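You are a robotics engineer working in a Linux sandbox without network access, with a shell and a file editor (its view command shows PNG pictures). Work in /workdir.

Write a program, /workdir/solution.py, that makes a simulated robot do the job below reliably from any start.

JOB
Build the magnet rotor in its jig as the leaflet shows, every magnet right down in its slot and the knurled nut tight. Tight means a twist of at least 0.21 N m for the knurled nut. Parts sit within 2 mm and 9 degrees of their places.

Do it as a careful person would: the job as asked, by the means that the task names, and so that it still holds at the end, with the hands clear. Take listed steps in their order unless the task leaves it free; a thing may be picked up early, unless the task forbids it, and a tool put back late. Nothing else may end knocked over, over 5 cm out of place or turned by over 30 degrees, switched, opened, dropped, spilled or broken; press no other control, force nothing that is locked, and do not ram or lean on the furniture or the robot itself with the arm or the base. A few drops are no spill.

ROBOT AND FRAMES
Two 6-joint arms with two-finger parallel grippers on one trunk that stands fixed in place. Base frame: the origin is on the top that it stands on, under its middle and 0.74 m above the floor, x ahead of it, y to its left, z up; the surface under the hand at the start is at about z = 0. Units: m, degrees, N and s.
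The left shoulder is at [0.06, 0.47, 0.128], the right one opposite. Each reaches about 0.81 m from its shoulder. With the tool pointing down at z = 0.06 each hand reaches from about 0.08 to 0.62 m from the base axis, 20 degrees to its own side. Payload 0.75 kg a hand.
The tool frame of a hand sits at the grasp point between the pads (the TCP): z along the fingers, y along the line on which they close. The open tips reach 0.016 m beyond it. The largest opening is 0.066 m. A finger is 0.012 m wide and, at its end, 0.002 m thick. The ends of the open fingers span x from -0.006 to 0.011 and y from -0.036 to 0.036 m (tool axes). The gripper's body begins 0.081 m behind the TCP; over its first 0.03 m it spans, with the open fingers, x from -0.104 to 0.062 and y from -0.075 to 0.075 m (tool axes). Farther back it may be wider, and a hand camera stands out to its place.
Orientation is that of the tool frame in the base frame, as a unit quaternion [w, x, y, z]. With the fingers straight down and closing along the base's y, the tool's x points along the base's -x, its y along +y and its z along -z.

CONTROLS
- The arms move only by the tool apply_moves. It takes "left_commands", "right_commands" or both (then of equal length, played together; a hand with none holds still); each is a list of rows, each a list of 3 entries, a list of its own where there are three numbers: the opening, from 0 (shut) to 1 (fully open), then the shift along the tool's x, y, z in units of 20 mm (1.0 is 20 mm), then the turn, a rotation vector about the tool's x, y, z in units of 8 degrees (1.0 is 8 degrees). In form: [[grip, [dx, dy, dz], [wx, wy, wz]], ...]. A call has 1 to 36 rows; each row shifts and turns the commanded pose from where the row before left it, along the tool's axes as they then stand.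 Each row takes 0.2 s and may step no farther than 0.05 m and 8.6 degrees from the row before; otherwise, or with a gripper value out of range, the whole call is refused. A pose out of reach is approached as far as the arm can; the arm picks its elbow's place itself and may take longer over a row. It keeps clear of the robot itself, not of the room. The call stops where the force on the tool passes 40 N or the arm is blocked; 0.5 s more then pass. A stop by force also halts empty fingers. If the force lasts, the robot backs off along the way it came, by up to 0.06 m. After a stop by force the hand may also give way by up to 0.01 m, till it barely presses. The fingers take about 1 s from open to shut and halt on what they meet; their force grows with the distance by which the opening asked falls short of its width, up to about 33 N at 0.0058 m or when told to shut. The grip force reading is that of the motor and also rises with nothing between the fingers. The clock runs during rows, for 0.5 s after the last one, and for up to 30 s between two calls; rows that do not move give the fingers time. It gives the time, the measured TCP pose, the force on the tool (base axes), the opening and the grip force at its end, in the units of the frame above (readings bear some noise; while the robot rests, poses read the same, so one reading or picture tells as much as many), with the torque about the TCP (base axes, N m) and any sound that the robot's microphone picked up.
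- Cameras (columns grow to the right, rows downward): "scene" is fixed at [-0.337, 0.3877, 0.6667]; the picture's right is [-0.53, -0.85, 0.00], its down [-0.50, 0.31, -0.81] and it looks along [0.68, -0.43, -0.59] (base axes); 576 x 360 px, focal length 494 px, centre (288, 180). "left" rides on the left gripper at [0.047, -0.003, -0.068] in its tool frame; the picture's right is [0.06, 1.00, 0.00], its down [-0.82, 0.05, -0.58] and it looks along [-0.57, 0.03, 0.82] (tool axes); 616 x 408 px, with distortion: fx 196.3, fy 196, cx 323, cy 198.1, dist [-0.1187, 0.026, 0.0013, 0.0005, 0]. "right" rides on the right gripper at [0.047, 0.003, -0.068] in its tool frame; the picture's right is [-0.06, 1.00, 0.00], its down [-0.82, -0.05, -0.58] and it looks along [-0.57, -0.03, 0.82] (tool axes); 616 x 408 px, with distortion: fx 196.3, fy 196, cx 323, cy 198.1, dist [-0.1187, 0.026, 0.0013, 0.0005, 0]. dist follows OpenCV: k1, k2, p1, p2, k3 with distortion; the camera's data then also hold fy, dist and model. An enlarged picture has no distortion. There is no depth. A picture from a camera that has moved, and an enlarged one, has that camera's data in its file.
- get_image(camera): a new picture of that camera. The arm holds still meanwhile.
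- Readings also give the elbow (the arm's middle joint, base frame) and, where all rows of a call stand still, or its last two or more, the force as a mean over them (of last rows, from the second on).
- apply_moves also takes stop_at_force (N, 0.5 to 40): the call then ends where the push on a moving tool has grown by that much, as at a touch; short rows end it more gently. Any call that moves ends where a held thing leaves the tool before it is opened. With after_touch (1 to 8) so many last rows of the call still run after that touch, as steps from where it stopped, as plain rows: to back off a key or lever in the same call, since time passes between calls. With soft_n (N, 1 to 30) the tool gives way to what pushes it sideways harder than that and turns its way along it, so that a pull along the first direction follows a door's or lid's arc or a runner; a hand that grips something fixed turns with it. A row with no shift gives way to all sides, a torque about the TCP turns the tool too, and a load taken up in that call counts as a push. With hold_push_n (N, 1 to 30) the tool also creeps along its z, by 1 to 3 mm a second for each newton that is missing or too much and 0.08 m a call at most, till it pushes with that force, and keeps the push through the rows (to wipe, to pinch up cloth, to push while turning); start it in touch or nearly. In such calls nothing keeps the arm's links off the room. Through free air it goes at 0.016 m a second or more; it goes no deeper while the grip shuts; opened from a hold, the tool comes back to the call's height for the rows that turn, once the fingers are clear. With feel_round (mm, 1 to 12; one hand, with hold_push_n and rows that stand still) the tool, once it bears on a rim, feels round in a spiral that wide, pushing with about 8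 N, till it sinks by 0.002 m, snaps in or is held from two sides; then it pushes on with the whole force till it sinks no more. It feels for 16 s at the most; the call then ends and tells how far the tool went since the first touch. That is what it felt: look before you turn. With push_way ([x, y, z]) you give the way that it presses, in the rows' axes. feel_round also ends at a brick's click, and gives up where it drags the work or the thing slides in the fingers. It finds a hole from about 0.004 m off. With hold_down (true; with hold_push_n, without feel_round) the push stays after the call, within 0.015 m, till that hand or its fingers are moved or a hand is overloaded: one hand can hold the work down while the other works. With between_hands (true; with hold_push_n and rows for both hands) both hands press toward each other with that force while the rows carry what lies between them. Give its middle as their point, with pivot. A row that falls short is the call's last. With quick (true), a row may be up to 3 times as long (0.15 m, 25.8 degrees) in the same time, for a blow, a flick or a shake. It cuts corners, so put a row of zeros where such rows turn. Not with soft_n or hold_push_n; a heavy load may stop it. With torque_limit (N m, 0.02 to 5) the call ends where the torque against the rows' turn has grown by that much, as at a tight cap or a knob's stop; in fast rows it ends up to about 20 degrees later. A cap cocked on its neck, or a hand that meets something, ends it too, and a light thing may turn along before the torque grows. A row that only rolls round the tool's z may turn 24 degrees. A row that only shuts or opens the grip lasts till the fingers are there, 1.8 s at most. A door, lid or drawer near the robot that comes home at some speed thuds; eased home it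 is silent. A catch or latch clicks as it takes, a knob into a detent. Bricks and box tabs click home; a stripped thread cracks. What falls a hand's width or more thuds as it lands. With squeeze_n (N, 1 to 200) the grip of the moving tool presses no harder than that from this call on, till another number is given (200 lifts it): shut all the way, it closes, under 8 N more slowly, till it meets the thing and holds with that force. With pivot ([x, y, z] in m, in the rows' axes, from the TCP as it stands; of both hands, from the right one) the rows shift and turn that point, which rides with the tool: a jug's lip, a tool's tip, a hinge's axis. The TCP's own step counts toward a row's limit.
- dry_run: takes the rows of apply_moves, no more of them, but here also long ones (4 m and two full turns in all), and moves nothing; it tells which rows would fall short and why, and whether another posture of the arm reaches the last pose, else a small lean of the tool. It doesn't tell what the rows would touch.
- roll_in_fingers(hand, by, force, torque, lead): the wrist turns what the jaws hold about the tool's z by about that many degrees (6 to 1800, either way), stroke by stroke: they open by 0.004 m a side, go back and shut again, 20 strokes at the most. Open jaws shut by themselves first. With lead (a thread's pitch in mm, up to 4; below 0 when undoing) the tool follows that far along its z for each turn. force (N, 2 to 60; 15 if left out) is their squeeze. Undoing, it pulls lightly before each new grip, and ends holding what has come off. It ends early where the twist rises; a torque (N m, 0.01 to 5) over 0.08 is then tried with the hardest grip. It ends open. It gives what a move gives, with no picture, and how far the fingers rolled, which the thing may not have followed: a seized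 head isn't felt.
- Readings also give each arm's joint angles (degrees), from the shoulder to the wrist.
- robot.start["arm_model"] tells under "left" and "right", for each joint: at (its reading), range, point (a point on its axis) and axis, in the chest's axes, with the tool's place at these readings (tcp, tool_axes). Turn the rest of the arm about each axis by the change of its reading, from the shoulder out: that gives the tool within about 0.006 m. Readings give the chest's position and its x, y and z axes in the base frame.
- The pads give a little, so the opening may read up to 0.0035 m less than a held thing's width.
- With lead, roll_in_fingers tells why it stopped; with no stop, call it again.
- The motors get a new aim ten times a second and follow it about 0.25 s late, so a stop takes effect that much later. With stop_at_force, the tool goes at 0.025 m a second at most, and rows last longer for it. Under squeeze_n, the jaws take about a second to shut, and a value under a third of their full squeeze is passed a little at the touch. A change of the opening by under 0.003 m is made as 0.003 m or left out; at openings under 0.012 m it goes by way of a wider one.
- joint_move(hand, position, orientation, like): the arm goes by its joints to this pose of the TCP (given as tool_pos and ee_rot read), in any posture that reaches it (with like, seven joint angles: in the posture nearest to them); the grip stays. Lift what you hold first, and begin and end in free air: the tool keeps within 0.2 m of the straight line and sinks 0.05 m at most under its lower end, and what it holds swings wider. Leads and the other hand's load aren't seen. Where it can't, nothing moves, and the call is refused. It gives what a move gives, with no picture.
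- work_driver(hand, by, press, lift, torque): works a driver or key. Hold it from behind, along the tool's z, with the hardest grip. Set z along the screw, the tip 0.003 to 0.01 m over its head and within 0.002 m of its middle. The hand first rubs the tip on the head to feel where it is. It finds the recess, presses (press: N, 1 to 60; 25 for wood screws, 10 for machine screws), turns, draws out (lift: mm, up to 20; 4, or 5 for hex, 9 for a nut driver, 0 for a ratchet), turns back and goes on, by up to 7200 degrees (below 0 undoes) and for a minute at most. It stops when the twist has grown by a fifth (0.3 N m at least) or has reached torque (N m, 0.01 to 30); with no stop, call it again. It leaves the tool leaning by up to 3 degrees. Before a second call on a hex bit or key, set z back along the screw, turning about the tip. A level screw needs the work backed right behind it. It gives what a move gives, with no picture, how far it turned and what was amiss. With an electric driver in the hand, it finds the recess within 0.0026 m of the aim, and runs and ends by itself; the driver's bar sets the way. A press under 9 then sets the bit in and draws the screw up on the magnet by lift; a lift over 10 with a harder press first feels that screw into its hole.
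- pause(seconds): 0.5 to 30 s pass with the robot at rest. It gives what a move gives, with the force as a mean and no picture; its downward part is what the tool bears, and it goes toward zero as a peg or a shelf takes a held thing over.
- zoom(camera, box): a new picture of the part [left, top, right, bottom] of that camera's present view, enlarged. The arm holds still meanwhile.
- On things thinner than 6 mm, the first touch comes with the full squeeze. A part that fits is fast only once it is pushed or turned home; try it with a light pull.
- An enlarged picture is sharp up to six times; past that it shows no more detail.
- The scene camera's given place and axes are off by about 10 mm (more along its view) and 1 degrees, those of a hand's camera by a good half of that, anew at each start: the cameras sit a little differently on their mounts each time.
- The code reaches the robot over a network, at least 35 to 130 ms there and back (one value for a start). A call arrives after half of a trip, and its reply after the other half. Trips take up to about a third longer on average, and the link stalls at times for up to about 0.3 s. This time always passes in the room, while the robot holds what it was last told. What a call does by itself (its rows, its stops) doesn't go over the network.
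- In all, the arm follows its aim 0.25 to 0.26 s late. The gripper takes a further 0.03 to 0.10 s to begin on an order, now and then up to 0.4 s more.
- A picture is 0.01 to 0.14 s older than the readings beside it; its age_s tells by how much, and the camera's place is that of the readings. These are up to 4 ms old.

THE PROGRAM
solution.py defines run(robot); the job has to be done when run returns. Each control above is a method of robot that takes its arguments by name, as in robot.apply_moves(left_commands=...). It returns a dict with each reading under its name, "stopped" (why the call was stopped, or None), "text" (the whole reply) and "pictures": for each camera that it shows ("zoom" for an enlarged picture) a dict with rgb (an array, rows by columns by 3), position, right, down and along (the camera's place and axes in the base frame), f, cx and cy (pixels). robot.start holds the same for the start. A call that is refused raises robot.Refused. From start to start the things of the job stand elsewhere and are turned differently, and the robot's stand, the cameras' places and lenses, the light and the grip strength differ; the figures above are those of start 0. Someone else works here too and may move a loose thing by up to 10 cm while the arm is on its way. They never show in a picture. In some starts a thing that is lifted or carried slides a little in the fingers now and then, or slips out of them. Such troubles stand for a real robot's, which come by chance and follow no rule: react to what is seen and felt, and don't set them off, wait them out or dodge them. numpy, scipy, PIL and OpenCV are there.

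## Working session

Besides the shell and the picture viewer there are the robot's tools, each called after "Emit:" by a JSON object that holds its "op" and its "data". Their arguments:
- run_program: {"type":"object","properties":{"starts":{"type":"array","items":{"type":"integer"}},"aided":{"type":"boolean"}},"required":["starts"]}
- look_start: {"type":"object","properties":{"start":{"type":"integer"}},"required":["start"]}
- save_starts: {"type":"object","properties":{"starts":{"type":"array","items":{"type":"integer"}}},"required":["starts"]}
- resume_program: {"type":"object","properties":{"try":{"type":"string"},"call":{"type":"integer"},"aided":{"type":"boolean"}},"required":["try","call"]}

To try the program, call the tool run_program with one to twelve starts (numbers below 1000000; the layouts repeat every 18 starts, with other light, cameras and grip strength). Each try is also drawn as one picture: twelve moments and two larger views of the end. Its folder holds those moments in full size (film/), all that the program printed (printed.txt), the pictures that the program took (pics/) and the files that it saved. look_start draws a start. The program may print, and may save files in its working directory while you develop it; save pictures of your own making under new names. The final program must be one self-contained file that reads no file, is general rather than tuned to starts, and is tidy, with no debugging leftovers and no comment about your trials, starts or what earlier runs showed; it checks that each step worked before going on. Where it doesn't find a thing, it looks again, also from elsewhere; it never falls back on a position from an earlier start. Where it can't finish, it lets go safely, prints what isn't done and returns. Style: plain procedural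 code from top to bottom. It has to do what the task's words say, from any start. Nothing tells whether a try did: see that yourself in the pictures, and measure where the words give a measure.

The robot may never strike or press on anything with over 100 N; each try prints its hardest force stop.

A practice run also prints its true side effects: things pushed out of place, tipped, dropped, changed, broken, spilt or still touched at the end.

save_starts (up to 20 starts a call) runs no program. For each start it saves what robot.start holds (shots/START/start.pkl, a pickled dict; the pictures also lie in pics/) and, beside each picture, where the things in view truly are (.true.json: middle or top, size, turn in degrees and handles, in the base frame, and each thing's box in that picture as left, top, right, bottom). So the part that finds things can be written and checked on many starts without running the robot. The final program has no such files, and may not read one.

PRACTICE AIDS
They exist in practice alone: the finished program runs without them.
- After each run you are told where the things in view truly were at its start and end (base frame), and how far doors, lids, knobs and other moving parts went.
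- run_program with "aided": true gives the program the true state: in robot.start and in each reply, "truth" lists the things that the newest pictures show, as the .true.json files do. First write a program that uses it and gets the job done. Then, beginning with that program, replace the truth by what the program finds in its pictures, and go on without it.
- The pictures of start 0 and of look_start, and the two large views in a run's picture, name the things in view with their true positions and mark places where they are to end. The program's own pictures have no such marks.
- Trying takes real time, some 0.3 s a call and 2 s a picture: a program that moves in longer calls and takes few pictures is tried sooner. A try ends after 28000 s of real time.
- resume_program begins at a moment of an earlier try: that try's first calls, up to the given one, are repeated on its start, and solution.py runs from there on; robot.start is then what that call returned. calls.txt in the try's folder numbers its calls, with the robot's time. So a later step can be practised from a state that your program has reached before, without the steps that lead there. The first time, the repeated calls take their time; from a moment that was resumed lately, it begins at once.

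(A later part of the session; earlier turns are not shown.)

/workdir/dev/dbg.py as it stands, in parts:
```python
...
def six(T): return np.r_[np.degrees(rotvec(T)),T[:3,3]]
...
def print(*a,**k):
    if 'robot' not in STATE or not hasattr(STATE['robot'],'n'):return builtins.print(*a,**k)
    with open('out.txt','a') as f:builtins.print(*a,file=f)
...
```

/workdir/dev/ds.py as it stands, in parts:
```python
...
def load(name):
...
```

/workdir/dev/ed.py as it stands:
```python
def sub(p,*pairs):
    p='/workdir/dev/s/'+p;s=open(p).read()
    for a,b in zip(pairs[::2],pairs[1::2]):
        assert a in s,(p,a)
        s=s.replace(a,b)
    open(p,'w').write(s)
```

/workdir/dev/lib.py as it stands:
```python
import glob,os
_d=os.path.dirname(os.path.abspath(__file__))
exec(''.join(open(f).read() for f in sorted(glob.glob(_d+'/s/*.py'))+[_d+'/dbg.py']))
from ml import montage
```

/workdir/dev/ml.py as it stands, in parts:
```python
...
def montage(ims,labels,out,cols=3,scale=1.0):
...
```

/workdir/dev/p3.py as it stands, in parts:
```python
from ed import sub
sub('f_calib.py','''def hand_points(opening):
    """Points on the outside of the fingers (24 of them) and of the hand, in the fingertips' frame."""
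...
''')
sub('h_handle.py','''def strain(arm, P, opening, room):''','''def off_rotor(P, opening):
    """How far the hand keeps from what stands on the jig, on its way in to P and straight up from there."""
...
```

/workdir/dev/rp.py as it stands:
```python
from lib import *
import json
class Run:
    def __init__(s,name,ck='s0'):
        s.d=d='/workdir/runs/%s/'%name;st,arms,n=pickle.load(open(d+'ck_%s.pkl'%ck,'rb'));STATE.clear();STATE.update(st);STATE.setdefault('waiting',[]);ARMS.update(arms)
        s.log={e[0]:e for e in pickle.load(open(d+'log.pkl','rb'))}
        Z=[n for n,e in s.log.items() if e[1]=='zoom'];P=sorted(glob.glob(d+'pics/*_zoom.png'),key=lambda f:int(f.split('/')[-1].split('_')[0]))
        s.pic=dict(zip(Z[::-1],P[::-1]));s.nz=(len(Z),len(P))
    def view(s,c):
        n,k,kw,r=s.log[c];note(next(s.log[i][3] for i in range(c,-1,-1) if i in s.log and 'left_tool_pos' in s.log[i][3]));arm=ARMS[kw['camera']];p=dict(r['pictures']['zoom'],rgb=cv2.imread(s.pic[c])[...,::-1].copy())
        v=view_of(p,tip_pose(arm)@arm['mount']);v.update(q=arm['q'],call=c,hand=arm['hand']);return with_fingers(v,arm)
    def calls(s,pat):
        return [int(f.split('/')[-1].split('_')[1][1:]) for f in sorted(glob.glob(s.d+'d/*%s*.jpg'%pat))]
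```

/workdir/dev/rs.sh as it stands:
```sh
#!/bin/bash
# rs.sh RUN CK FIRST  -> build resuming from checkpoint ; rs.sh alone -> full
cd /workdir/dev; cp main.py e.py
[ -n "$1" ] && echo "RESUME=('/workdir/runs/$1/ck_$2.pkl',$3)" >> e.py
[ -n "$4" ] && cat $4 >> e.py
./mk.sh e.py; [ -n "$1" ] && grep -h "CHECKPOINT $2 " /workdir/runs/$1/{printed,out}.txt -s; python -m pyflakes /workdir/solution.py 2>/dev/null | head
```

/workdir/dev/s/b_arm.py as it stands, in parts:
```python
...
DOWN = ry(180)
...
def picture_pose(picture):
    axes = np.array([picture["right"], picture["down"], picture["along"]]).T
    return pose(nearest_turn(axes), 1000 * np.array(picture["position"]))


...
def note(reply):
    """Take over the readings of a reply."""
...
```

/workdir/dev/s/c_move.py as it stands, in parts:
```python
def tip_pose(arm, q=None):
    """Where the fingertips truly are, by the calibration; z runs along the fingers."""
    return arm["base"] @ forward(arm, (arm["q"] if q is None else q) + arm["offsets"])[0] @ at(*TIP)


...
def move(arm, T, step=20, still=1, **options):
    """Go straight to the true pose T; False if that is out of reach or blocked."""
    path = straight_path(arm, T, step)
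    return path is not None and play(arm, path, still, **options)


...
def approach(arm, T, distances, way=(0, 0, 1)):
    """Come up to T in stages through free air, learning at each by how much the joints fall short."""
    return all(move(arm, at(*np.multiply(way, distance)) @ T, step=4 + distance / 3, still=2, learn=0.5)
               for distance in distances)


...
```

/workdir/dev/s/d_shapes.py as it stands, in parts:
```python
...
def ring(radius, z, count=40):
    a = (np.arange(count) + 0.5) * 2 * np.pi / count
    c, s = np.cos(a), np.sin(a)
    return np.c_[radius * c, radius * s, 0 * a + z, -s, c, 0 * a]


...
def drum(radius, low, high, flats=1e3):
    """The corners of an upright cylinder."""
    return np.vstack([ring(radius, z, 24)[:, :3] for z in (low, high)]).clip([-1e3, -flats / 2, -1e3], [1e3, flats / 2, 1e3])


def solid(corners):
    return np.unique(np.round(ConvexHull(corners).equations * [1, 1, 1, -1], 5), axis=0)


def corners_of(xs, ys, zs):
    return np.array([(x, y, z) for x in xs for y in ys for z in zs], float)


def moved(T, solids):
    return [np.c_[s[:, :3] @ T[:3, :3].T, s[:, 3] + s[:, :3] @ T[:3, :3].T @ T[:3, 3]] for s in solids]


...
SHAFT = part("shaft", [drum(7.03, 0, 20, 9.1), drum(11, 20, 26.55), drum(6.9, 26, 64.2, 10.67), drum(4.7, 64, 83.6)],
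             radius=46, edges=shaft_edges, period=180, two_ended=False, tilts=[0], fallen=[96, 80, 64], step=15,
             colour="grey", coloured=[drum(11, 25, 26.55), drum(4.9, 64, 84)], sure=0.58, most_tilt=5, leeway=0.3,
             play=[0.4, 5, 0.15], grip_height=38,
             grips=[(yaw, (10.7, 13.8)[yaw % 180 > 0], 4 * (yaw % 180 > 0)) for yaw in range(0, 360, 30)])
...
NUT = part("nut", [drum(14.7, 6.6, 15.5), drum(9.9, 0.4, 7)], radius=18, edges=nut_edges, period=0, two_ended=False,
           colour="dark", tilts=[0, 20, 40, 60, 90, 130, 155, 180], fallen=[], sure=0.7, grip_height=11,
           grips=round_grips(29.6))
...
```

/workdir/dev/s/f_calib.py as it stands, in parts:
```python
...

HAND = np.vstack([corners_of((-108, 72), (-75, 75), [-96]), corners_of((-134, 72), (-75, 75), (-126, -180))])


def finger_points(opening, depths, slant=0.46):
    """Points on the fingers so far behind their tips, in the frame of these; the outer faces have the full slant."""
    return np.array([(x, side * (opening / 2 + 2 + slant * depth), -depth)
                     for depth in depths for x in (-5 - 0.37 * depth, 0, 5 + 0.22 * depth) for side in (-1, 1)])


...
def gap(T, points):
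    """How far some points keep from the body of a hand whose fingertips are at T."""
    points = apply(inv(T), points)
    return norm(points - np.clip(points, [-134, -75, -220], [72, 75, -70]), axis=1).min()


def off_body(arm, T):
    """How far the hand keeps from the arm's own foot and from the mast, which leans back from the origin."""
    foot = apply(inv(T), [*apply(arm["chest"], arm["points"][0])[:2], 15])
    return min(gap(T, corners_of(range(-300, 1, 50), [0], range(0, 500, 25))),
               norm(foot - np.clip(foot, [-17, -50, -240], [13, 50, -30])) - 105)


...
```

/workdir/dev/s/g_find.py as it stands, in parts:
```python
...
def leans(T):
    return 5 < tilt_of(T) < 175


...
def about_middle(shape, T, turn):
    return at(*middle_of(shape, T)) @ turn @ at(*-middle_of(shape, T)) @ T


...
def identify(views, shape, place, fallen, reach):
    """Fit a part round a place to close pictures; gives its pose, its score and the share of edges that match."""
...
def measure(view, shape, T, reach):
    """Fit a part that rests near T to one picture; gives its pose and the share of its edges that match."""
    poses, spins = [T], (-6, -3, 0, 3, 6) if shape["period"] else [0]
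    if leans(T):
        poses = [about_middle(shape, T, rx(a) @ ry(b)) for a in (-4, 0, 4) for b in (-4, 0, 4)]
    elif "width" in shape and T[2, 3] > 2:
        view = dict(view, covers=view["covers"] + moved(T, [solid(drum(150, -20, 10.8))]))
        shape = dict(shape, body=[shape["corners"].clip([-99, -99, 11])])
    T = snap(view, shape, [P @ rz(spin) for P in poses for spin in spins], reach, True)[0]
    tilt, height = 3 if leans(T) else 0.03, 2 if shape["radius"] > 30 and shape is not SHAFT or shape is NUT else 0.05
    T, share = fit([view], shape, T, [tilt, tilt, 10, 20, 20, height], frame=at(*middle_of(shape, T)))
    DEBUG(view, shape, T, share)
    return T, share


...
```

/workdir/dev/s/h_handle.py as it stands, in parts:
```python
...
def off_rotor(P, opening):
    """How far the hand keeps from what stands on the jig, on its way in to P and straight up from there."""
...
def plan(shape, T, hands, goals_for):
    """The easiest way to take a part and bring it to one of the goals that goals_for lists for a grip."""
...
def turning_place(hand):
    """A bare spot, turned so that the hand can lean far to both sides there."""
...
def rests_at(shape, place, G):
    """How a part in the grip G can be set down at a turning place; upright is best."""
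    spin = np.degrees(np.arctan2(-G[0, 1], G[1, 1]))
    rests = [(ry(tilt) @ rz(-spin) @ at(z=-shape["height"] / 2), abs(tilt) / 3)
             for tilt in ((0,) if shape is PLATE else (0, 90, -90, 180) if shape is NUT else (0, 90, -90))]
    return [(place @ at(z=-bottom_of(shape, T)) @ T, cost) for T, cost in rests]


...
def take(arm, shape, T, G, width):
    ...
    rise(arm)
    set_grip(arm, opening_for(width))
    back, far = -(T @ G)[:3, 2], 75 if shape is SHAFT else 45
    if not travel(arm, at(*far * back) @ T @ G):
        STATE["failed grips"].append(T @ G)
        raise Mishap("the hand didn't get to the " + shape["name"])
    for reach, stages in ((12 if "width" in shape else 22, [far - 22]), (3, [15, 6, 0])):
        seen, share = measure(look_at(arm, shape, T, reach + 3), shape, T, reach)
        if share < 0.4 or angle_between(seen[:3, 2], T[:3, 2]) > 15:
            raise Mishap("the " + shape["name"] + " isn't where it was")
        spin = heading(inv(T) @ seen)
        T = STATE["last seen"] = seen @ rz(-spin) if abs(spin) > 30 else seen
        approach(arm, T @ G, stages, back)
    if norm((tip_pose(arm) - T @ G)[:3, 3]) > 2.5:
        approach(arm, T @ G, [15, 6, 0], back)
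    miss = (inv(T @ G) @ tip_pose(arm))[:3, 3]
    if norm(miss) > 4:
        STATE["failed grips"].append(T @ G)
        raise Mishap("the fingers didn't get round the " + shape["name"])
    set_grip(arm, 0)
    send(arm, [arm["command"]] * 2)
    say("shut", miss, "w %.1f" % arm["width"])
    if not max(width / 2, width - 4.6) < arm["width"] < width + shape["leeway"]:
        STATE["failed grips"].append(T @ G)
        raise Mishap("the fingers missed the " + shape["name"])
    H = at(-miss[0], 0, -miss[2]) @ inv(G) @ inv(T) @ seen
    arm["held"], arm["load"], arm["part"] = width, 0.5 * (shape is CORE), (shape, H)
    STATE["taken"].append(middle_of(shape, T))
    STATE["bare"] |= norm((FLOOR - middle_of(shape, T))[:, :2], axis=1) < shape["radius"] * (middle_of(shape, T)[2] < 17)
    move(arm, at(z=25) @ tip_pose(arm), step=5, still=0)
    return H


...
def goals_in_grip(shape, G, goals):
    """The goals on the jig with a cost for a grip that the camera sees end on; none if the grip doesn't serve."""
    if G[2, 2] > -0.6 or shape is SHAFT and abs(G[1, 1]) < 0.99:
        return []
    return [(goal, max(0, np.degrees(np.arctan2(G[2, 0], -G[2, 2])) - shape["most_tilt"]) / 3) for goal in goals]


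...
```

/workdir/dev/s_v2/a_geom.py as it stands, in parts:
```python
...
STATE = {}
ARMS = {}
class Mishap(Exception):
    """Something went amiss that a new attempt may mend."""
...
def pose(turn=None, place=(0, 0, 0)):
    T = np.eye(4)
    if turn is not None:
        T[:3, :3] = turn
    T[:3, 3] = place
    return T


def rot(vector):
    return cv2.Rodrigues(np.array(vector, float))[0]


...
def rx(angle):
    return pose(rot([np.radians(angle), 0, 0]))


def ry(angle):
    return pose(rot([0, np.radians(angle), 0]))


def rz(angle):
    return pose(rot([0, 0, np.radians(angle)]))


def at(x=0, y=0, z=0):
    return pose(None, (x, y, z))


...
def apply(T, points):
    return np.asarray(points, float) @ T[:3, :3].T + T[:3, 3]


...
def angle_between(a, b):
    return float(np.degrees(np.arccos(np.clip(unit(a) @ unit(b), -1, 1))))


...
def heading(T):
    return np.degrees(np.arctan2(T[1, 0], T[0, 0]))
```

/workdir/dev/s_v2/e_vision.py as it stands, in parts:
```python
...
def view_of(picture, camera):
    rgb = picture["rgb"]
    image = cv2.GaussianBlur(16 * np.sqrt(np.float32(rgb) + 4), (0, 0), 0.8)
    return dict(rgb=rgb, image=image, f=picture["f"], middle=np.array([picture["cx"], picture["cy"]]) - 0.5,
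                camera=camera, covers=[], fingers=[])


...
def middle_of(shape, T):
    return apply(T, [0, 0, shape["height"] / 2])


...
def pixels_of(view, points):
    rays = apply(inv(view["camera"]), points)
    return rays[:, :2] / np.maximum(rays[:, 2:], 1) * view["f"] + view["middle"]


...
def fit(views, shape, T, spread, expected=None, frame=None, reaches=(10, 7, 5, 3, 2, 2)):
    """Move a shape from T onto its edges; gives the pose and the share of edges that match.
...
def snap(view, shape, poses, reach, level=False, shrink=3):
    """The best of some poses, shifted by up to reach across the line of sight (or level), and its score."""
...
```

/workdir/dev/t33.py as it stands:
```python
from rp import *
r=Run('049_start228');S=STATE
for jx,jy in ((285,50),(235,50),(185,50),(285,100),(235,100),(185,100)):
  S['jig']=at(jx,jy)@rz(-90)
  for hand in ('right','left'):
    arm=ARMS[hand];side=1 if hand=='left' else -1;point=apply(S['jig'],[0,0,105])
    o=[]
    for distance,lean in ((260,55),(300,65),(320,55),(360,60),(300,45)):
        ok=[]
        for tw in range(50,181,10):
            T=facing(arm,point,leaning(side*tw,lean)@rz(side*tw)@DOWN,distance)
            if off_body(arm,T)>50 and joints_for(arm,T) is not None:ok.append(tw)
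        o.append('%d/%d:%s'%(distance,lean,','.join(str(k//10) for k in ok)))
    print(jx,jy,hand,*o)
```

```bash
cd /workdir/dev; cat > p4.py <<'E'
from ed import sub
sub('h_handle.py','''        approach(arm, T @ G, stages, back)
    if norm((tip_pose(arm) - T @ G)[:3, 3]) > 2.5:
        approach(arm, T @ G, [15, 6, 0], back)
    miss = (inv(T @ G) @ tip_pose(arm))[:3, 3]
    if norm(miss) > 4:
        STATE["failed grips"].append(T @ G)
        raise Mishap("the fingers didn't get round the " + shape["name"])
''','''        free = approach(arm, T @ G, stages, back)
        if not free:
            break
    if free and norm((tip_pose(arm) - T @ G)[:3, 3]) > 2.5:
        free = approach(arm, T @ G, [15, 6, 0], back)
    miss = (inv(T @ G) @ tip_pose(arm))[:3, 3]
    if not free or norm(miss) > 4:
        STATE["failed grips"].append(T @ G)
        move(arm, at(*far * back) @ T @ G, step=8)
        raise Mishap("the fingers didn't get round the " + shape["name"])
''')
E
python p4.py; ./rs.sh; cat > t35.py <<'E'
from rp import *
import lib;lib.say=lambda *a:None
r=Run('051_start220','s6');S=STATE;S['failed grips']=[]
vs=[r.view(k) for k in (564,566)]
T,sc,sh=identify(vs,NUT,np.array([136,78,11.]),False,10)
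seat=S['jig']@at(z=83);goals=[seat@rz(y) for y in range(0,360,15)]
def show(T):
    t=time.time();cost,*ch=plan(NUT,T,['left','right'],lambda G:goals_in_grip(NUT,G,goals))
    print('nut',middle_of(NUT,T),'axis',T[:3,2],'direct %.1f'%cost,*([ch[0]['hand'],six(ch[1]@ch[2]@DOWN),'off rotor %.1f body %.0f'%(off_rotor(ch[1]@ch[2],44),off_body(ch[0],ch[1]@ch[2]))] if ch else []),'%.0fs'%(time.time()-t))
    if cost>20:
        cost,*ch=plan(NUT,T,ARMS,lambda G:rests_at(NUT,place,G))
        print('     indirect %.1f'%cost,*([ch[0]['hand'],six(ch[1]@ch[2]@DOWN),'off rotor %.1f body %.0f'%(off_rotor(ch[1]@ch[2],44),off_body(ch[0],ch[1]@ch[2])),ch[4][:3,2]] if ch else []),'%.0fs'%(time.time()-t))
place=turning_place('left');print(six(place))
print('old',off_rotor(pose(rot(np.radians([8.58,5.56,-11.9])),[133.9,78.15,11.35])@inv(DOWN),44))
show(T)
c=S['jig'][:3,3]
for a in (90,180,270):show(at(*c)@rz(a)@at(*-c)@T)
for p in ((-56,0),(56,0),(0,71),(0,-71),(-56,-40)):
    show(at(*c)@at(*p));show(at(*c)@at(*p,16)@rx(180))
E
python t35.py
```

```text
[ -0.00  -0.00 -90.00 390.00 490.00   0.00]
old 0.3881907810804677
nut [135.67  78.17  11.84] axis [ -0.56  -0.00   0.83] direct 30.2 left [  8.76   0.69 -12.59 133.99  78.63  11.36] off rotor 3.4 body 47 1s
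     indirect 38.2 left [ -0.72 -40.77 -125.19 134.65  76.69  11.80] off rotor 5.9 body 31 [  0.00   0.00   1.00] 2s
nut [155.31   0.44  11.84] axis [  0.00  -0.56   0.83] direct 4.4 left [ 17.81   4.42  62.91 154.67  -0.62  11.46] off rotor 10.7 body 86 2s
nut [233.04  20.08  11.84] axis [  0.56   0.00   0.83] direct 8.9 left [ 22.38   0.31 178.32 233.99  20.07  11.42] off rotor 9.3 body 122 2s
nut [213.40  97.81  11.84] axis [ -0.00   0.56   0.83] direct 4.3 left [ -5.10 -26.53 -116.27 213.79  98.42  11.55] off rotor 20.4 body 87 2s
nut [128.35  49.12   8.00] axis [  0.00   0.00   1.00] direct 14.6 left [  0.00  -0.00   0.00 128.35  49.12   8.00] off rotor 10.6 body 56 3s
nut [128.35  49.12   8.00] axis [  0.00  -0.00  -1.00] direct inf 0s
     indirect 62.8 left [-19.61 -47.34 -42.05 129.98  47.50   5.33] off rotor 8.5 body 50 [  0.00   1.00   0.00] 3s
nut [240.35  49.12   8.00] axis [  0.00   0.00   1.00] direct 2.1 left [  0.00  -0.00 180.00 240.35  49.12   8.00] off rotor 10.6 body 106 4s
nut [240.35  49.12   8.00] axis [  0.00  -0.00  -1.00] direct inf 0s
     indirect 67.0 left [  7.85   0.00 179.83 240.09  49.12   2.01] off rotor 9.8 body 113 [ -0.00  -0.00  -1.00] 4s
nut [184.35 120.12   8.00] axis [  0.00   0.00   1.00] direct 0.1 left [ -0.00  -0.00 -90.00 184.35 120.12   8.00] off rotor 12.0 body 109 3s
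nut [184.35 120.12   8.00] axis [  0.00  -0.00  -1.00] direct inf 0s
     indirect 56.7 left [-51.72  13.86 142.09 186.02 119.16   4.71] off rotor 18.7 body 121 [ -0.00  -1.00   0.00] 3s
nut [184.35 -21.88   8.00] axis [  0.00   0.00   1.00] direct 0.2 left [  3.93   3.93 -89.94 184.35 -21.61   8.01] off rotor 12.0 body 109 4s
nut [184.35 -21.88   8.00] axis [  0.00  -0.00  -1.00] direct inf 0s
     indirect 64.2 left [  3.27  -4.26  74.95 184.42 -21.62   2.01] off rotor 11.6 body 109 [ -0.00  -0.00  -1.00] 4s
nut [128.35   9.12   8.00] axis [  0.00   0.00   1.00] direct 5.3 left [  0.00  -0.00  30.00 128.35   9.12   8.00] off rotor 12.0 body 44 3s
nut [128.35   9.12   8.00] axis [  0.00  -0.00  -1.00] direct inf 0s
     indirect 69.5 left [  0.65  -4.97  14.99 128.61   9.19   2.01] off rotor 10.6 body 37 [ -0.00  -0.00  -1.00] 3s
```

```bash
cd /workdir/dev; cat > t36.py <<'E'
from rp import *
r=Run('051_start220','s6');A=ARMS['left'];S=STATE
def rel(T):
    out=[]
    for name,pts in (('rim',ring(29,73.5,360)[:,:3]),('top',ring(5,92,36)[:,:3])):
        p=apply(inv(T)@S['jig'],pts);w=A['width']
        hand=np.vstack([finger_points(w,np.arange(0,96,2),s) for s in (.1,.2,.3,.46)]+[corners_of(range(-108,73,5),range(-75,76,5),[-96])])
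        d=norm(p[:,None]-hand[None],axis=2);i,j=np.unravel_index(d.argmin(),d.shape);out.append('%s d %.1f at %s'%(name,d.min(),p[i]))
    return out
for n in (569,571,573,574,575,576,578,592,594,596,597,598,617,619,621,622,623,624,626,628,629):
    note(r.log[n][3]);print(n,'w %.0f'%A['width'],*rel(tip_pose(A)),r.log[n][3]['left_moment'])
E
python t36.py; ls ../runs/051_start220/film; python - <<'E'
from PIL import Image
im=Image.open('/workdir/start0/pics/000_scene.png');print(im.size)
E
```

```text
569 w 44 rim d 7.9 at [-21.50 -22.97 -24.47] top d 26.7 at [-41.46 -10.16 -43.74] [0.17, 0.03, -0.02]
571 w 44 rim d 0.4 at [-21.11 -28.38 -43.65] top d 18.8 at [-43.07 -18.33 -62.21] [0.11, 0.03, 0.0]
573 w 45 rim d 0.8 at [-21.65 -28.95 -46.70] top d 15.3 at [-43.40 -23.02 -67.31] [0.12, -0.24, -0.26]
574 w 45 rim d 0.8 at [-23.70 -29.87 -51.52] top d 15.9 at [-44.74 -21.91 -72.04] [-0.14, -0.48, -0.3]
575 w 45 rim d 0.7 at [-25.79 -30.37 -56.65] top d 16.5 at [-47.05 -22.17 -77.17] [-0.49, -0.82, -0.45]
576 w 45 rim d 1.3 at [-26.87 -34.96 -55.85] top d 16.0 at [-45.31 -21.24 -75.74] [-0.2, -0.5, -0.36]
578 w 46 rim d 0.4 at [-26.15 -30.51 -57.84] top d 16.7 at [-47.47 -22.09 -78.21] [-0.3, -1.11, -0.64]
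592 w 44 rim d 3.2 at [-22.98 -25.55 -44.17] top d 22.0 at [-32.96   8.60 -56.55] [0.18, 0.05, 0.04]
594 w 46 rim d 0.6 at [-25.50 -30.91 -55.85] top d 22.2 at [-42.79  -5.82 -73.82] [0.35, -0.23, -0.56]
596 w 46 rim d 0.6 at [-25.27 -31.14 -55.85] top d 17.7 at [-43.02  -9.81 -78.34] [0.32, -0.46, -0.72]
597 w 47 rim d 0.7 at [-26.28 -31.17 -58.67] top d 15.4 at [-42.75  -5.96 -80.61] [-0.19, -0.97, -0.88]
598 w 48 rim d 0.3 at [-27.91 -32.19 -61.75] top d 12.9 at [-42.38  -5.73 -83.17] [-0.09, -1.2, -1.06]
617 w 44 rim d 0.9 at [-21.08 -28.24 -41.34] top d 20.1 at [-41.62 -15.41 -60.56] [0.06, 0.12, 0.02]
619 w 44 rim d 0.7 at [-28.21 -29.74 -62.20] top d 19.2 at [-44.44  -6.45 -76.95] [0.04, -0.11, -0.2]
621 w 46 rim d 0.2 at [-30.36 -31.73 -67.91] top d 11.0 at [-42.91  -4.96 -84.98] [-0.11, -0.84, -0.8]
622 w 46 rim d 0.3 at [-35.20 -33.11 -82.12] top d 0.7 at [-37.33  -5.33 -96.02] [0.12, -0.46, -0.71]
623 w 45 rim d 1.1 at [-37.22 -32.14 -85.46] top d 1.8 at [-37.99   4.19 -97.59] [-0.28, -0.75, -0.89]
624 w 47 rim d 0.6 at [-34.50 -33.03 -79.96] top d 2.0 at [-41.87  -4.08 -94.61] [0.83, -0.27, -0.98]
626 w 47 rim d 1.1 at [-35.66 -32.84 -81.45] top d 0.6 at [-42.50   0.11 -95.78] [0.03, -1.13, -1.23]
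628 w 29 rim d 0.5 at [-31.29  23.89 -71.64] top d 0.5 at [-38.04   5.27 -95.59] [0.41, -1.15, -1.31]
629 w 29 rim d 1.7 at [-29.29 -27.77 -61.49] top d 15.8 at [-48.62  -6.10 -80.26] [0.06, -0.23, -0.47]
00_0s.png
01_47s.png
02_94s.png
03_138s.png
04_216s.png
05_306s.png
06_507s.png
07_707s.png
08_930s.png
09_1111s.png
10_1305s.png
11_1479s.png
(576, 360)
```

```bash
cd /workdir/dev; cat > t37.py <<'E'
from rp import *
ims=[]
for s in (0,1,3,4,5,6,9,12,15):
    st=pickle.load(open('/workdir/shots/%d/start.pkl'%s,'rb'));p=st['pictures']['scene'];v=view_of(p,picture_pose(p));im=np.array(p['rgb'])
    for k,col in ((0,(255,0,0)),(.25,(255,255,0)),(.5,(0,255,255))):
        for u in pixels_of(v,np.array([(-k*z,0,z) for z in range(0,400,25)])):cv2.circle(im,(int(u[0]),int(u[1])),2,col,-1)
    ims.append(im)
montage(ims,['']*9,'/workdir/m1.png',3,1)
E
python t37.py
```

```text
(no output)
```

View /workdir/m1.png

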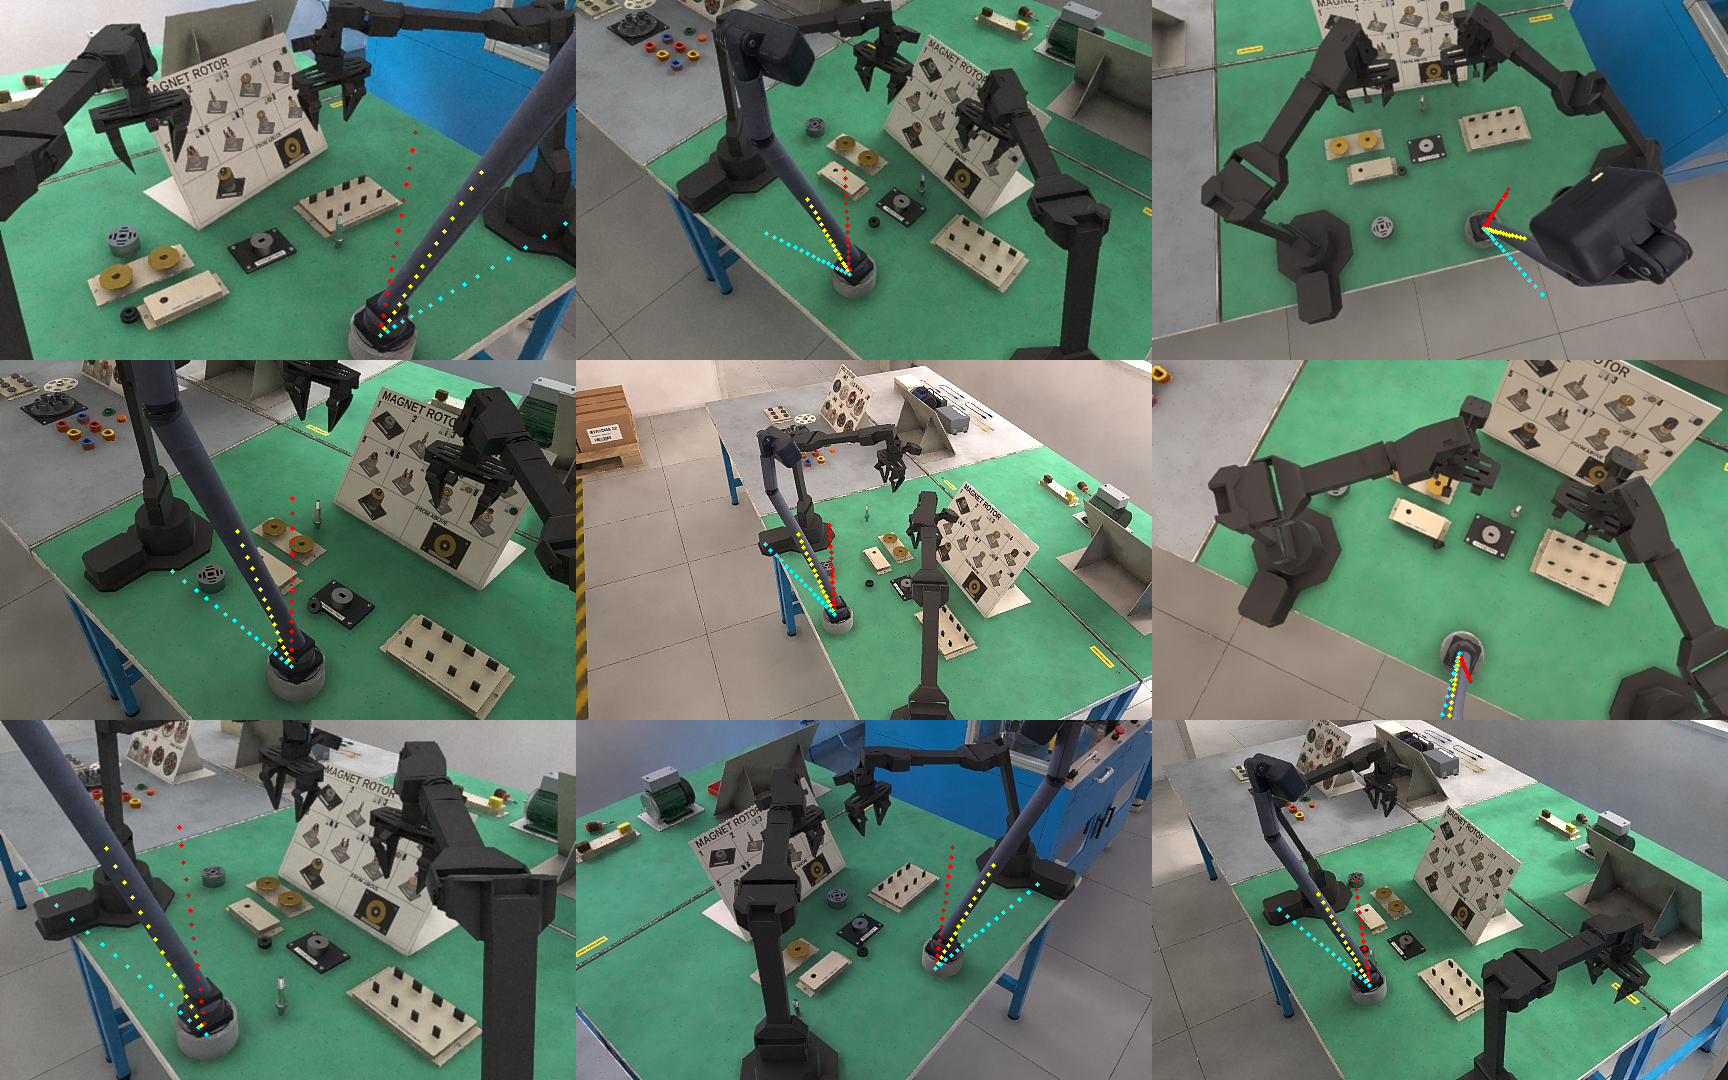

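```bash
cd /workdir/dev; cat > p5.py <<'E'
from ed import sub
sub('f_calib.py','''corners_of((-134, 72), (-75, 75), (-126, -180))])
''','''corners_of((-134, 72), (-75, 75), (-126, -180))])
MAST = np.array([(x - 0.25 * max(z - 70, 0), 0, z) for x in range(-300, 1, 50) for z in range(0, 500, 25)])
''','''from the mast, which leans back from the origin."""''','''from the mast and what lies behind it."""''',
'''    return min(gap(T, corners_of(range(-300, 1, 50), [0], range(0, 500, 25))),
               norm(foot - np.clip(foot, [-17, -50, -240], [13, 50, -30])) - 105)''',
'''    return min(gap(T, MAST), norm(foot - np.clip(foot, [-17, -50, -240], [13, 50, -30])) - 105)''')
sub('g_find.py','''    poses, spins = [T], (-6, -3, 0, 3, 6) if shape["period"] else [0]
    if leans(T):
        poses = [about_middle(shape, T, rx(a) @ ry(b)) for a in (-4, 0, 4) for b in (-4, 0, 4)]
    elif "width" in shape and T[2, 3] > 2:
        view = dict(view, covers=view["covers"] + moved(T, [solid(drum(150, -20, 10.8))]))
        shape = dict(shape, body=[shape["corners"].clip([-99, -99, 11])])
    T = snap(view, shape, [P @ rz(spin) for P in poses for spin in spins], reach, True)[0]
    tilt, height = 3 if leans(T) else 0.03, 2 if shape["radius"] > 30 and shape is not SHAFT or shape is NUT else 0.05
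    T, share = fit([view], shape, T, [tilt, tilt, 10, 20, 20, height], frame=at(*middle_of(shape, T)))
''','''    spins = (-6, -3, 0, 3, 6) if shape["period"] and not leans(T) else [0]
    spread = [0.03, 0.03, 1 if leans(T) else 10, 20, 20, 0.05 if shape is SHAFT or "width" in shape else 2]
    if "width" in shape and not leans(T) and T[2, 3] > 2:
        view = dict(view, covers=view["covers"] + moved(T, [solid(drum(150, -20, 10.8))]))
        shape = dict(shape, body=[shape["corners"].clip([-99, -99, 11])])
    T = snap(view, shape, [T @ rz(spin) for spin in spins], reach, True)[0]
    T, share = fit([view], shape, T, spread, frame=at(*middle_of(shape, T)))
''')
sub('h_handle.py','''        if share < 0.4 or angle_between(seen[:3, 2], T[:3, 2]) > 15:
            raise Mishap("the " + shape["name"] + " isn't where it was")
        spin = heading(inv(T) @ seen)
        T = STATE["last seen"] = seen @ rz(-spin) if abs(spin) > 30 else seen
''','''        if share < 0.4:
            raise Mishap("the " + shape["name"] + " isn't where it was")
        T = STATE["last seen"] = seen
''','''@ inv(G) @ inv(T) @ seen
''','''@ inv(G)
''')
E
python p5.py; ./rs.sh; python t35.py;  python t33.py | grep right
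```

```text
[ -0.00  -0.00 -90.00 390.00 490.00   0.00]
old 0.3881907810804677
nut [135.67  78.17  11.84] axis [ -0.56  -0.00   0.83] direct 6.9 left [  0.20 -14.31  -0.28 134.72  78.18  11.42] off rotor 9.3 body 43 1s
nut [155.31   0.44  11.84] axis [  0.00  -0.56   0.83] direct 4.4 left [ 17.81   4.42  62.91 154.67  -0.62  11.46] off rotor 10.7 body 89 2s
nut [233.04  20.08  11.84] axis [  0.56   0.00   0.83] direct 8.9 left [ 22.38   0.31 178.32 233.99  20.07  11.42] off rotor 9.3 body 128 2s
nut [213.40  97.81  11.84] axis [ -0.00   0.56   0.83] direct 4.3 left [ -5.10 -26.53 -116.27 213.79  98.42  11.55] off rotor 20.4 body 88 2s
nut [128.35  49.12   8.00] axis [  0.00   0.00   1.00] direct 11.7 left [  1.31  -9.94  14.96 128.86  49.26   8.05] off rotor 10.4 body 53 3s
nut [128.35  49.12   8.00] axis [  0.00  -0.00  -1.00] direct inf 0s
     indirect 62.8 left [-19.61 -47.34 -42.05 129.98  47.50   5.33] off rotor 8.5 body 50 [  0.00   1.00   0.00] 3s
nut [240.35  49.12   8.00] axis [  0.00   0.00   1.00] direct 2.1 left [  0.00  -0.00 180.00 240.35  49.12   8.00] off rotor 10.6 body 108 4s
nut [240.35  49.12   8.00] axis [  0.00  -0.00  -1.00] direct inf 0s
     indirect 67.0 left [  7.85   0.00 179.83 240.09  49.12   2.01] off rotor 9.8 body 114 [ -0.00  -0.00  -1.00] 4s
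nut [184.35 120.12   8.00] axis [  0.00   0.00   1.00] direct 0.1 left [ -0.00  -0.00 -90.00 184.35 120.12   8.00] off rotor 12.0 body 111 3s
nut [184.35 120.12   8.00] axis [  0.00  -0.00  -1.00] direct inf 0s
     indirect 56.7 left [-51.72  13.86 142.09 186.02 119.16   4.71] off rotor 18.7 body 121 [ -0.00  -1.00   0.00] 3s
nut [184.35 -21.88   8.00] axis [  0.00   0.00   1.00] direct 0.2 left [  3.93   3.93 -89.94 184.35 -21.61   8.01] off rotor 12.0 body 111 4s
nut [184.35 -21.88   8.00] axis [  0.00  -0.00  -1.00] direct inf 0s
     indirect 64.2 left [  3.27  -4.26  74.95 184.42 -21.62   2.01] off rotor 11.6 body 110 [ -0.00  -0.00  -1.00] 4s
nut [128.35   9.12   8.00] axis [  0.00   0.00   1.00] direct 4.2 left [  0.65  -4.97  14.99 128.61   9.19   8.01] off rotor 10.6 body 49 3s
nut [128.35   9.12   8.00] axis [  0.00  -0.00  -1.00] direct inf 0s
     indirect 67.1 left [  0.65  -4.97  14.99 128.61   9.19   2.01] off rotor 10.6 body 49 [ -0.00  -0.00  -1.00] 3s
285 50 right 260/55:5,6,7,8,9,10,11,12,13,14 300/65:5,6,7,8,9,10,12,13,14 320/55:5,6,7,8,9,10,11,12,13,14 360/60:5,6,7,8,9,10,11,12,13,14 300/45:5,6,7,8,9,10,11,12,13,14
235 50 right 260/55:5,6,7,8,9,10,11,12,13,14 300/65:5,6,7,8,9,10,12,13,14 320/55:5,6,7,8,9,10,11,12,13,14 360/60:5,6,7,8,9,10,11,12,13,14 300/45:5,6,7,8,9,10,12,13,14
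185 50 right 260/55:5,6,7,8,9,10,11,12,13 300/65:5,6,7,8,9,11,12,13 320/55:5,6,7,8,9,10,11,12,13 360/60:5,6,7,8,9,10,11,12,13,14 300/45:5,6,7,8,9,10,11,12,13
285 100 right 260/55:5,6,7,8,9,10,11,12,13 300/65:5,6,7,8,9,10,12,13 320/55:5,6,7,8,9,10,12,13 360/60:5,6,7,8,9,10,11,12,13,14 300/45:6,7,8,9,10,12,13,14
235 100 right 260/55:5,6,7,8,9,10,11,12,13 300/65:5,6,7,8,9,10,12,13 320/55:5,6,7,8,9,10,11,12,13 360/60:5,6,7,8,9,10,11,12,13 300/45:5,6,7,8,9,10,11,12,13
185 100 right 260/55:5,6,7,8,9,10,11,12 300/65:5,6,7,8,9,11,12 320/55:5,6,7,8,9,10,11,12 360/60:5,6,7,8,9,10,11,12,13 300/45:5,6,7,8,9,11,12
```

```bash
cd /workdir; awk '/===== the core/{p=1} p' runs/051_start217/out.txt | grep -v -E "CHECKPOINT|candidates|it sank|slot 0" | cut -c1-200
```

```text
[195 350s] ===== the core cpu 27
[199 366s] confirm core [282.51 425.14  16.05] tilt 0 score 0.93 share 0.85
[199 366s] plan core left True cost 0.5 w 58.0 [-10.79 -12.31 -82.03 282.61 424.37  19.10] [  2.07 -14.90  15.75 235.39  52.24  58.60]
[210 383s] shut [  0.84  -0.47  -0.10] w 57.6
     0.84/0.79
[214 394s] in hand core 0.99 [  0.27   0.51   0.11   0.44   0.03  -0.45]
     aim -1.2,-1.2 aim 0.2,-1.2 aim -0.8,-0.3 aim -0.4,-0.6 50:-0.3,-0.2,0.1 45:-0.5,0.3,-0.0 40:-0.9,0.6,-0.1 34:-0.9,0.7,0.7 28:-0.0,-0.2,6.1
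[232 421s] felt [  0.16  -0.84   0.97]
[232 421s] peck ok
     z 1.5
[240 433s] on jig core score 0.94 share 0.86 [ -0.11  -0.12  -0.51  -0.87  -0.07   0.86]
[240 433s] ===== the wide magnets cpu 36
[246 482s] confirm tray [264.92 -129.49  14.70] tilt 0 score 0.83 share 0.70
[250 492s] confirm tray [203.34 -129.94  15.89] tilt 0 score 0.36 share 0.43
[292 598s] confirm tray [265.29 -172.96  16.08] tilt 0 score 1.15 share 0.97
[292 598s] plan wide magnet right True cost 11.4 w 18.9 [  0.16 -25.01   0.73 295.69 -106.56  25.30] [ 19.79 -19.50  89.27 234.41  67.29  60.78]
[303 614s] shut [  0.81  -0.95  -0.09] w 18.0
[304 616s] post [128.05 -46.61  81.58  91.97 163.94 210.22]
     socket 0.96 -0.7,-1.0,-0.1,0.9 socket 0.92 -0.8,-1.5,1.0,2.1 0.88/0.85
[310 629s] in hand wide magnet 0.91 [ -0.82  -0.28  -1.42   1.62  -0.01  -0.72]
     aim 0.3,0.5 aim -0.4,-0.9 aim -1.1,0.1 aim 0.8,-0.8 28:1.6,1.2,1.8 22:1.9,3.8,6.6
[324 648s] peck BLOCKED
     socket 0.96 -0.7,-0.7,-0.0,0.9 socket 0.94 -0.8,-1.7,0.8,1.8 0.87/0.84
[330 653s] in hand wide magnet 0.92 [ -0.39   4.34  -0.20   0.42   0.02  -0.42]
     aim -0.1,-0.1 28:0.1,1.2,1.8 22:0.4,2.3,7.3
[336 674s] felt [  0.47   4.91  21.86]
[336 674s] peck BLOCKED
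     socket 0.97 -1.6,-0.8,0.1,0.3 socket 0.94 -1.6,-0.8,1.3,2.6 0.85/0.83
[343 680s] in hand wide magnet 0.92 [ -0.06   2.16  -0.42  -0.50   0.03  -1.15]
     aim -0.1,-0.2 28:-0.2,0.3,0.5 22:0.1,0.8,1.1 16:0.2,0.8,1.1
[349 690s] peck ok
     socket 0.93 -1.4,-0.9,0.3,2.1 socket 0.99 -1.6,-0.7,-0.2,0.7
[355 695s] plan wide magnet right True cost 11.6 w 18.9 [  0.13 -20.01   0.73 296.02 -150.56  25.20] [  0.15 -20.00   0.84 221.67  51.83  60.68]
[366 712s] shut [ -0.08  -0.04   0.28] w 18.0
     socket 0.93 -1.6,0.1,0.6,1.0 socket 0.92 -1.5,-0.6,1.1,2.4 0.92/0.89
[372 718s] in hand wide magnet 0.89 [  0.22  -0.66   0.36   1.71   0.01  -1.52]
     aim -1.1,0.2 aim 0.4,-0.2 28:-0.3,-0.1,-0.9 22:0.0,0.3,0.1 17:-0.2,0.3,-0.3 14:0.1,0.5,-0.1
[382 732s] peck ok
     socket 0.91 -1.5,-1.2,0.4,2.0 socket 0.94 -1.5,0.3,0.3,0.7
[388 737s] plan wide magnet right True cost 11.4 w 18.9 [  0.16 -25.01   0.73 296.83 -194.55  25.30] [ 19.79 -19.50  89.27 234.83  39.30  60.78]
[399 753s] shut [ -0.05   0.51  -0.06] w 18.0
     socket 0.97 -1.5,-0.2,0.1,0.5 socket 0.93 -1.5,-0.7,1.2,2.6 1.05/1.02
[405 761s] in hand wide magnet 0.97 [ -0.18   0.11  -0.75  -0.57  -0.01  -1.95]
     aim 0.0,-0.2 28:0.4,1.0,2.0 22:1.7,3.8,7.2
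[410 770s] peck BLOCKED
     socket 0.95 -1.5,-0.5,0.2,0.5 socket 0.93 -1.5,-0.7,1.1,2.5 0.89/0.87
[416 774s] in hand wide magnet 0.96 [ -0.37   1.30   0.29   0.19   0.07  -0.26]
     aim -0.9,0.0 aim 0.5,0.4 aim -0.3,0.4 28:0.2,-0.1,0.5 22:-0.4,-0.5,0.6 16:0.0,-0.4,0.7
[428 792s] peck ok
     socket 0.96 -2.0,-1.5,0.4,2.1 socket 0.99 -2.0,-0.8,0.1,0.7
[434 797s] plan wide magnet right True cost 11.4 w 18.9 [  0.16 -25.01   0.73 297.40 -238.55  25.30] [  0.18 -25.00   0.83 249.91  52.25  60.78]
[445 813s] shut [ -1.16   0.55  -0.10] w 18.0
     socket 0.94 -2.1,-0.2,0.5,0.8 socket 0.94 -2.1,-1.1,1.0,2.5 0.91/0.89
[451 821s] in hand wide magnet 0.89 [  0.79  -0.29   0.42   0.80  -0.02  -1.35]
     aim -0.2,-0.4 28:-0.1,-0.1,1.0 22:-0.1,0.3,1.1 17:-0.2,-0.0,-0.1 14:-0.2,0.3,3.0
[459 849s] felt [ -0.49  -0.28  11.80]
[459 849s] peck ok
     socket 0.90 1.1,-1.4,0.7,2.2 socket 0.95 1.0,-0.2,0.6,0.9
[466 855s] ===== the narrow magnets cpu 120
[466 855s] plan narrow magnet right True cost 11.4 w 12.9 [-38.78  -0.25 -175.03 233.16 -107.37  25.28] [ 19.79 -19.50  89.27 234.29  75.79  60.78]
[477 876s] shut [ -0.21  -0.32   0.71] w 12.0
     socket 0.98 1.4,-1.1,-0.4,0.4 socket 0.93 1.1,-0.9,1.3,2.6 0.87/0.84
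[483 884s] in hand narrow magnet 0.94 [ -0.37   0.37  -0.17   0.66   0.03  -1.29]
     aim 0.9,0.1 aim 0.9,-0.1 aim 0.3,0.4 28:1.0,0.4,2.0 22:1.3,2.6,7.0
[495 917s] felt [  1.20   3.89  26.23]
[495 917s] peck BLOCKED
     socket 0.98 1.1,-0.8,0.1,0.8 socket 0.94 1.1,-1.3,1.3,2.6 0.47/0.68
[502 923s] in hand narrow magnet 0.90 [  0.15  20.54   0.38   2.52  -0.02  -3.00]
     aim -0.1,-0.3 28:0.6,-1.1,1.3 22:0.5,-0.0,0.4 15:0.8,0.7,4.0
[509 944s] felt [  0.88  -2.18  15.02]
[509 944s] peck ok
     socket 0.92 -1.4,-1.6,0.7,2.2 socket 1.00 -1.4,-1.1,0.0,0.8
[516 950s] plan narrow magnet right True cost 11.4 w 4.8 [ 19.76 -19.52  89.17 234.99 -150.08  25.28] [ 19.79 -19.50  89.27 212.12  52.96  60.78]
[527 966s] shut [  1.38  -0.39   0.77] w 3.9
     socket 0.96 -1.5,-0.7,-0.1,1.3 socket 0.93 -1.5,-1.3,1.3,2.6 0.99/0.96
[533 972s] in hand narrow magnet 0.97 [  0.60   0.53   0.76  -0.08  -0.09  -1.34]
     aim 0.2,-1.7 aim 0.5,0.2 28:0.7,1.1,1.7 22:1.0,2.2,7.2
[542 1002s] felt [ -0.99   1.95  13.23]
[542 1002s] peck ok
     socket 0.90 -3.0,-1.0,0.8,2.4 socket 0.96 -3.1,-0.2,-0.0,0.9
[549 1008s] plan narrow magnet right True cost 11.4 w 4.8 [ 19.76 -19.52  89.17 235.55 -194.08  25.28] [  0.18 -25.00   0.83 236.24  29.55  60.78]
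[560 1024s] shut [  0.14   0.28   0.80] w 3.9
     socket 0.90 -2.9,0.2,0.7,1.3 socket 0.91 -3.1,-0.8,1.2,2.6 1.05/1.02
[566 1033s] in hand narrow magnet 0.99 [ -0.53  -0.28  -0.77  -0.30   0.06  -0.41]
     aim -1.1,0.7 aim -0.1,-0.0 28:0.3,1.4,1.5 22:1.2,2.9,6.9
[575 1062s] felt [ -0.43  -0.44  11.80]
[575 1062s] peck ok
     socket 0.91 -3.0,-1.4,0.6,2.1 socket 0.93 -3.1,0.1,0.8,0.6
[582 1068s] plan narrow magnet right True cost 11.4 w 4.8 [ 19.76 -19.52  89.17 236.12 -238.07  25.28] [ 19.79 -19.50  89.27 257.12  53.63  60.78]
[593 1087s] shut [  0.23   0.23   0.22] w 3.9
     socket 0.97 -3.0,-1.2,-0.0,0.7 socket 0.93 -3.1,-0.9,1.3,2.6 0.82/0.79
[599 1094s] in hand narrow magnet 0.82 [  0.50   1.06   0.76   0.27  -0.07  -0.49]
     aim -0.1,-0.4 28:-0.1,0.4,0.8 22:0.2,0.4,0.6 17:0.4,0.9,0.8 14:0.3,1.1,0.4
[606 1105s] peck ok
     socket 0.91 -1.9,-1.4,0.4,2.1 socket 0.96 -2.0,-0.8,-0.5,0.9
[612 1110s] ===== the upper plate cpu 127
[617 1130s] confirm plate [296.86 224.29  19.00] tilt 0 score 1.26 share 0.70
[617 1130s] plan plate left True cost 1.0 w 58.0 [  0.00  -0.00  90.00 296.86 224.29  15.00] [ -0.00  -0.00 -179.15 234.64  52.03  68.50]
[629 1147s] shut [  0.09   0.87   1.78] w 57.3
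     1.16/1.11
[635 1163s] in hand plate 0.92 [ -0.20  -1.04   0.37  -0.14   0.05   0.29]
     aim -0.8,0.2 aim -0.8,-0.2 aim -1.1,0.3 aim 0.4,-0.5 20:0.1,-1.1,1.5 15:-0.5,-1.4,0.3 10:-0.8,-0.8,0.9 4:-0.1,-1.0,1.2 -1:0.3,-1.7,4.5
[653 1202s] felt [ -3.21  -2.52   3.39]
[653 1202s] peck BLOCKED
     1.17/1.12
[659 1210s] in hand plate 0.90 [ -0.07  -1.31   0.08  -0.06   0.00   0.02]
     aim -0.1,-0.4 20:-0.5,0.3,1.0 15:-0.5,0.2,0.8 10:-0.3,-0.1,1.1 4:-0.2,-0.3,0.1 -1:-0.2,-0.9,4.1
[668 1238s] felt [ -0.54   0.40   3.33]
[668 1238s] peck BLOCKED
     1.16/1.11
[674 1246s] in hand plate 0.81 [ -0.25  -1.33  -0.15   0.06  -0.08  -0.09]
     aim -0.5,0.0 aim 0.3,0.3 20:0.0,1.1,-2.6 15:0.6,-0.4,1.3 10:-0.1,-0.2,-0.0 4:-0.4,-0.2,-0.4 -1:-0.1,-0.0,3.9
[686 1269s] felt [  0.23  -0.20  -3.88]
[686 1269s] peck ok
     z 0.5
[694 1281s] on jig plate score 1.17 share 0.63 [  0.65  -2.69  -0.00  -0.97  -0.86   0.52]
[694 1281s] ===== the nut cpu 132
[698 1319s] confirm nut [147.21  66.74   8.00] tilt 3 score 1.21 share 0.55
[698 1319s] plan nut left True cost 0.0 w 29.6 [ -2.51  -2.44 -80.03 147.21  66.74   8.14] [ -0.00  -0.00 -134.15 234.64  52.03  91.00]
[709 1338s] shut [ -0.73   0.20   1.10] w 28.5
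     0.94/0.89
[714 1346s] in hand nut 0.71 [ -0.15   4.31   0.64   0.50  -0.07  -1.68]
     aim 0.1,-0.6 aim -0.2,0.1 7:0.2,0.0,0.3 2:-0.1,0.2,-1.0 -1:-0.2,0.1,1.3
[723 1358s] peck ok
     z -1.0
[730 1372s] on jig nut score 1.09 share 0.55 [  0.08  -0.16  -0.00  -0.21  -0.11  -1.21]
[730 1372s] ===== tightening the nut cpu 166
[737 1383s] nut grip [  0.17  -0.28   0.12] q5 149 w 28.8
[738 1390s] turned 229 height 82.0 True [0.14, 0.16, 0.06]
[743 1403s] nut grip [ -0.20  -0.08  -1.78] q5 149 w 28.8
[744 1412s] turned 229 height 81.1 True [0.19, 0.0, 0.03]
[749 1424s] nut grip [  0.00  -0.97   1.02] q5 149 w 28.8
[750 1432s] turned 229 height 80.1 True [-0.01, 0.13, 0.06]
[755 1445s] nut grip [ -0.29   1.34  -0.61] q5 149 w 28.5
[756 1455s] turned 229 height 79.2 True [0.18, 0.01, 0.06]
[761 1468s] nut grip [ -0.36   0.92  -0.84] q5 149 w 28.8
[762 1475s] turned 229 height 78.2 True [0.12, 0.06, 0.07]
[767 1488s] nut grip [  0.02  -1.58  -0.40] q5 149 w 28.8
[768 1495s] turned 229 height 77.3 True [-0.02, 0.12, 0.04]
[773 1508s] nut grip [ -0.31  -0.01   0.65] q5 149 w 28.5
[774 1516s] turned 229 height 76.3 True [0.37, 0.2, 0.1]
[779 1530s] nut grip [ -0.07  -0.12  -0.87] q5 149 w 28.8
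[780 1538s] turned 229 height 75.4 True [0.25, 0.19, 0.09]
[785 1551s] nut grip [ -0.01  -0.44   0.67] q5 149 w 28.8
[786 1557s] turned 229 height 74.4 True [0.17, 0.1, 0.06]
[791 1570s] nut grip [  0.01   0.55  -0.54] q5 148 w 28.5
  [call 792 apply_moves stopped: stopped in row 15 (left hand): the torque grew by the amount asked; the commanded pose is now the measured one]
[792 1574s] turned 108 height 74.0 False [0.26, 0.1, -0.04]
[798 1588s] twists [0.16, 0.22, 0.21, 0.18, 0.18, 0.15] 28.8
[802 1598s] nut grip [  0.21   1.07  -1.38] q5 149 w 28.8
[802 1598s] turned 0 height 74.0 False [0.1, 0.09, 0.05]
[808 1612s] twists [0.21, 0.24, 0.21, 0.22, 0.15, 0.18] 28.5
[812 1619s] nut grip [  0.41   0.97  -1.02] q5 149 w 28.8
[812 1619s] turned 0 height 74.0 False [0.07, 0.07, 0.0]
[818 1633s] twists [0.2, 0.24, 0.19, 0.17, 0.18, 0.26] 28.8
[822 1640s] nut grip [ -0.29   0.20  -0.28] q5 149 w 28.8
[822 1640s] turned 0 height 74.0 False [0.14, 0.19, -0.01]
[828 1654s] twists [0.19, 0.18, 0.16, 0.18, 0.23, 0.23] 28.8
[832 1661s] nut grip [  0.01   0.55  -1.01] q5 149 w 28.8
[832 1661s] turned 0 height 74.0 False [-0.19, 0.02, -0.01]
[838 1675s] twists [0.17, 0.21, 0.15, 0.18, 0.32, 0.21] 27.900000000000002
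     z 0.0
[845 1686s] on jig nut score 0.90 share 0.73 [  1.97  -2.06  -0.00  -0.34   0.10  -1.19]
[846 1693s] ALL DONE
```

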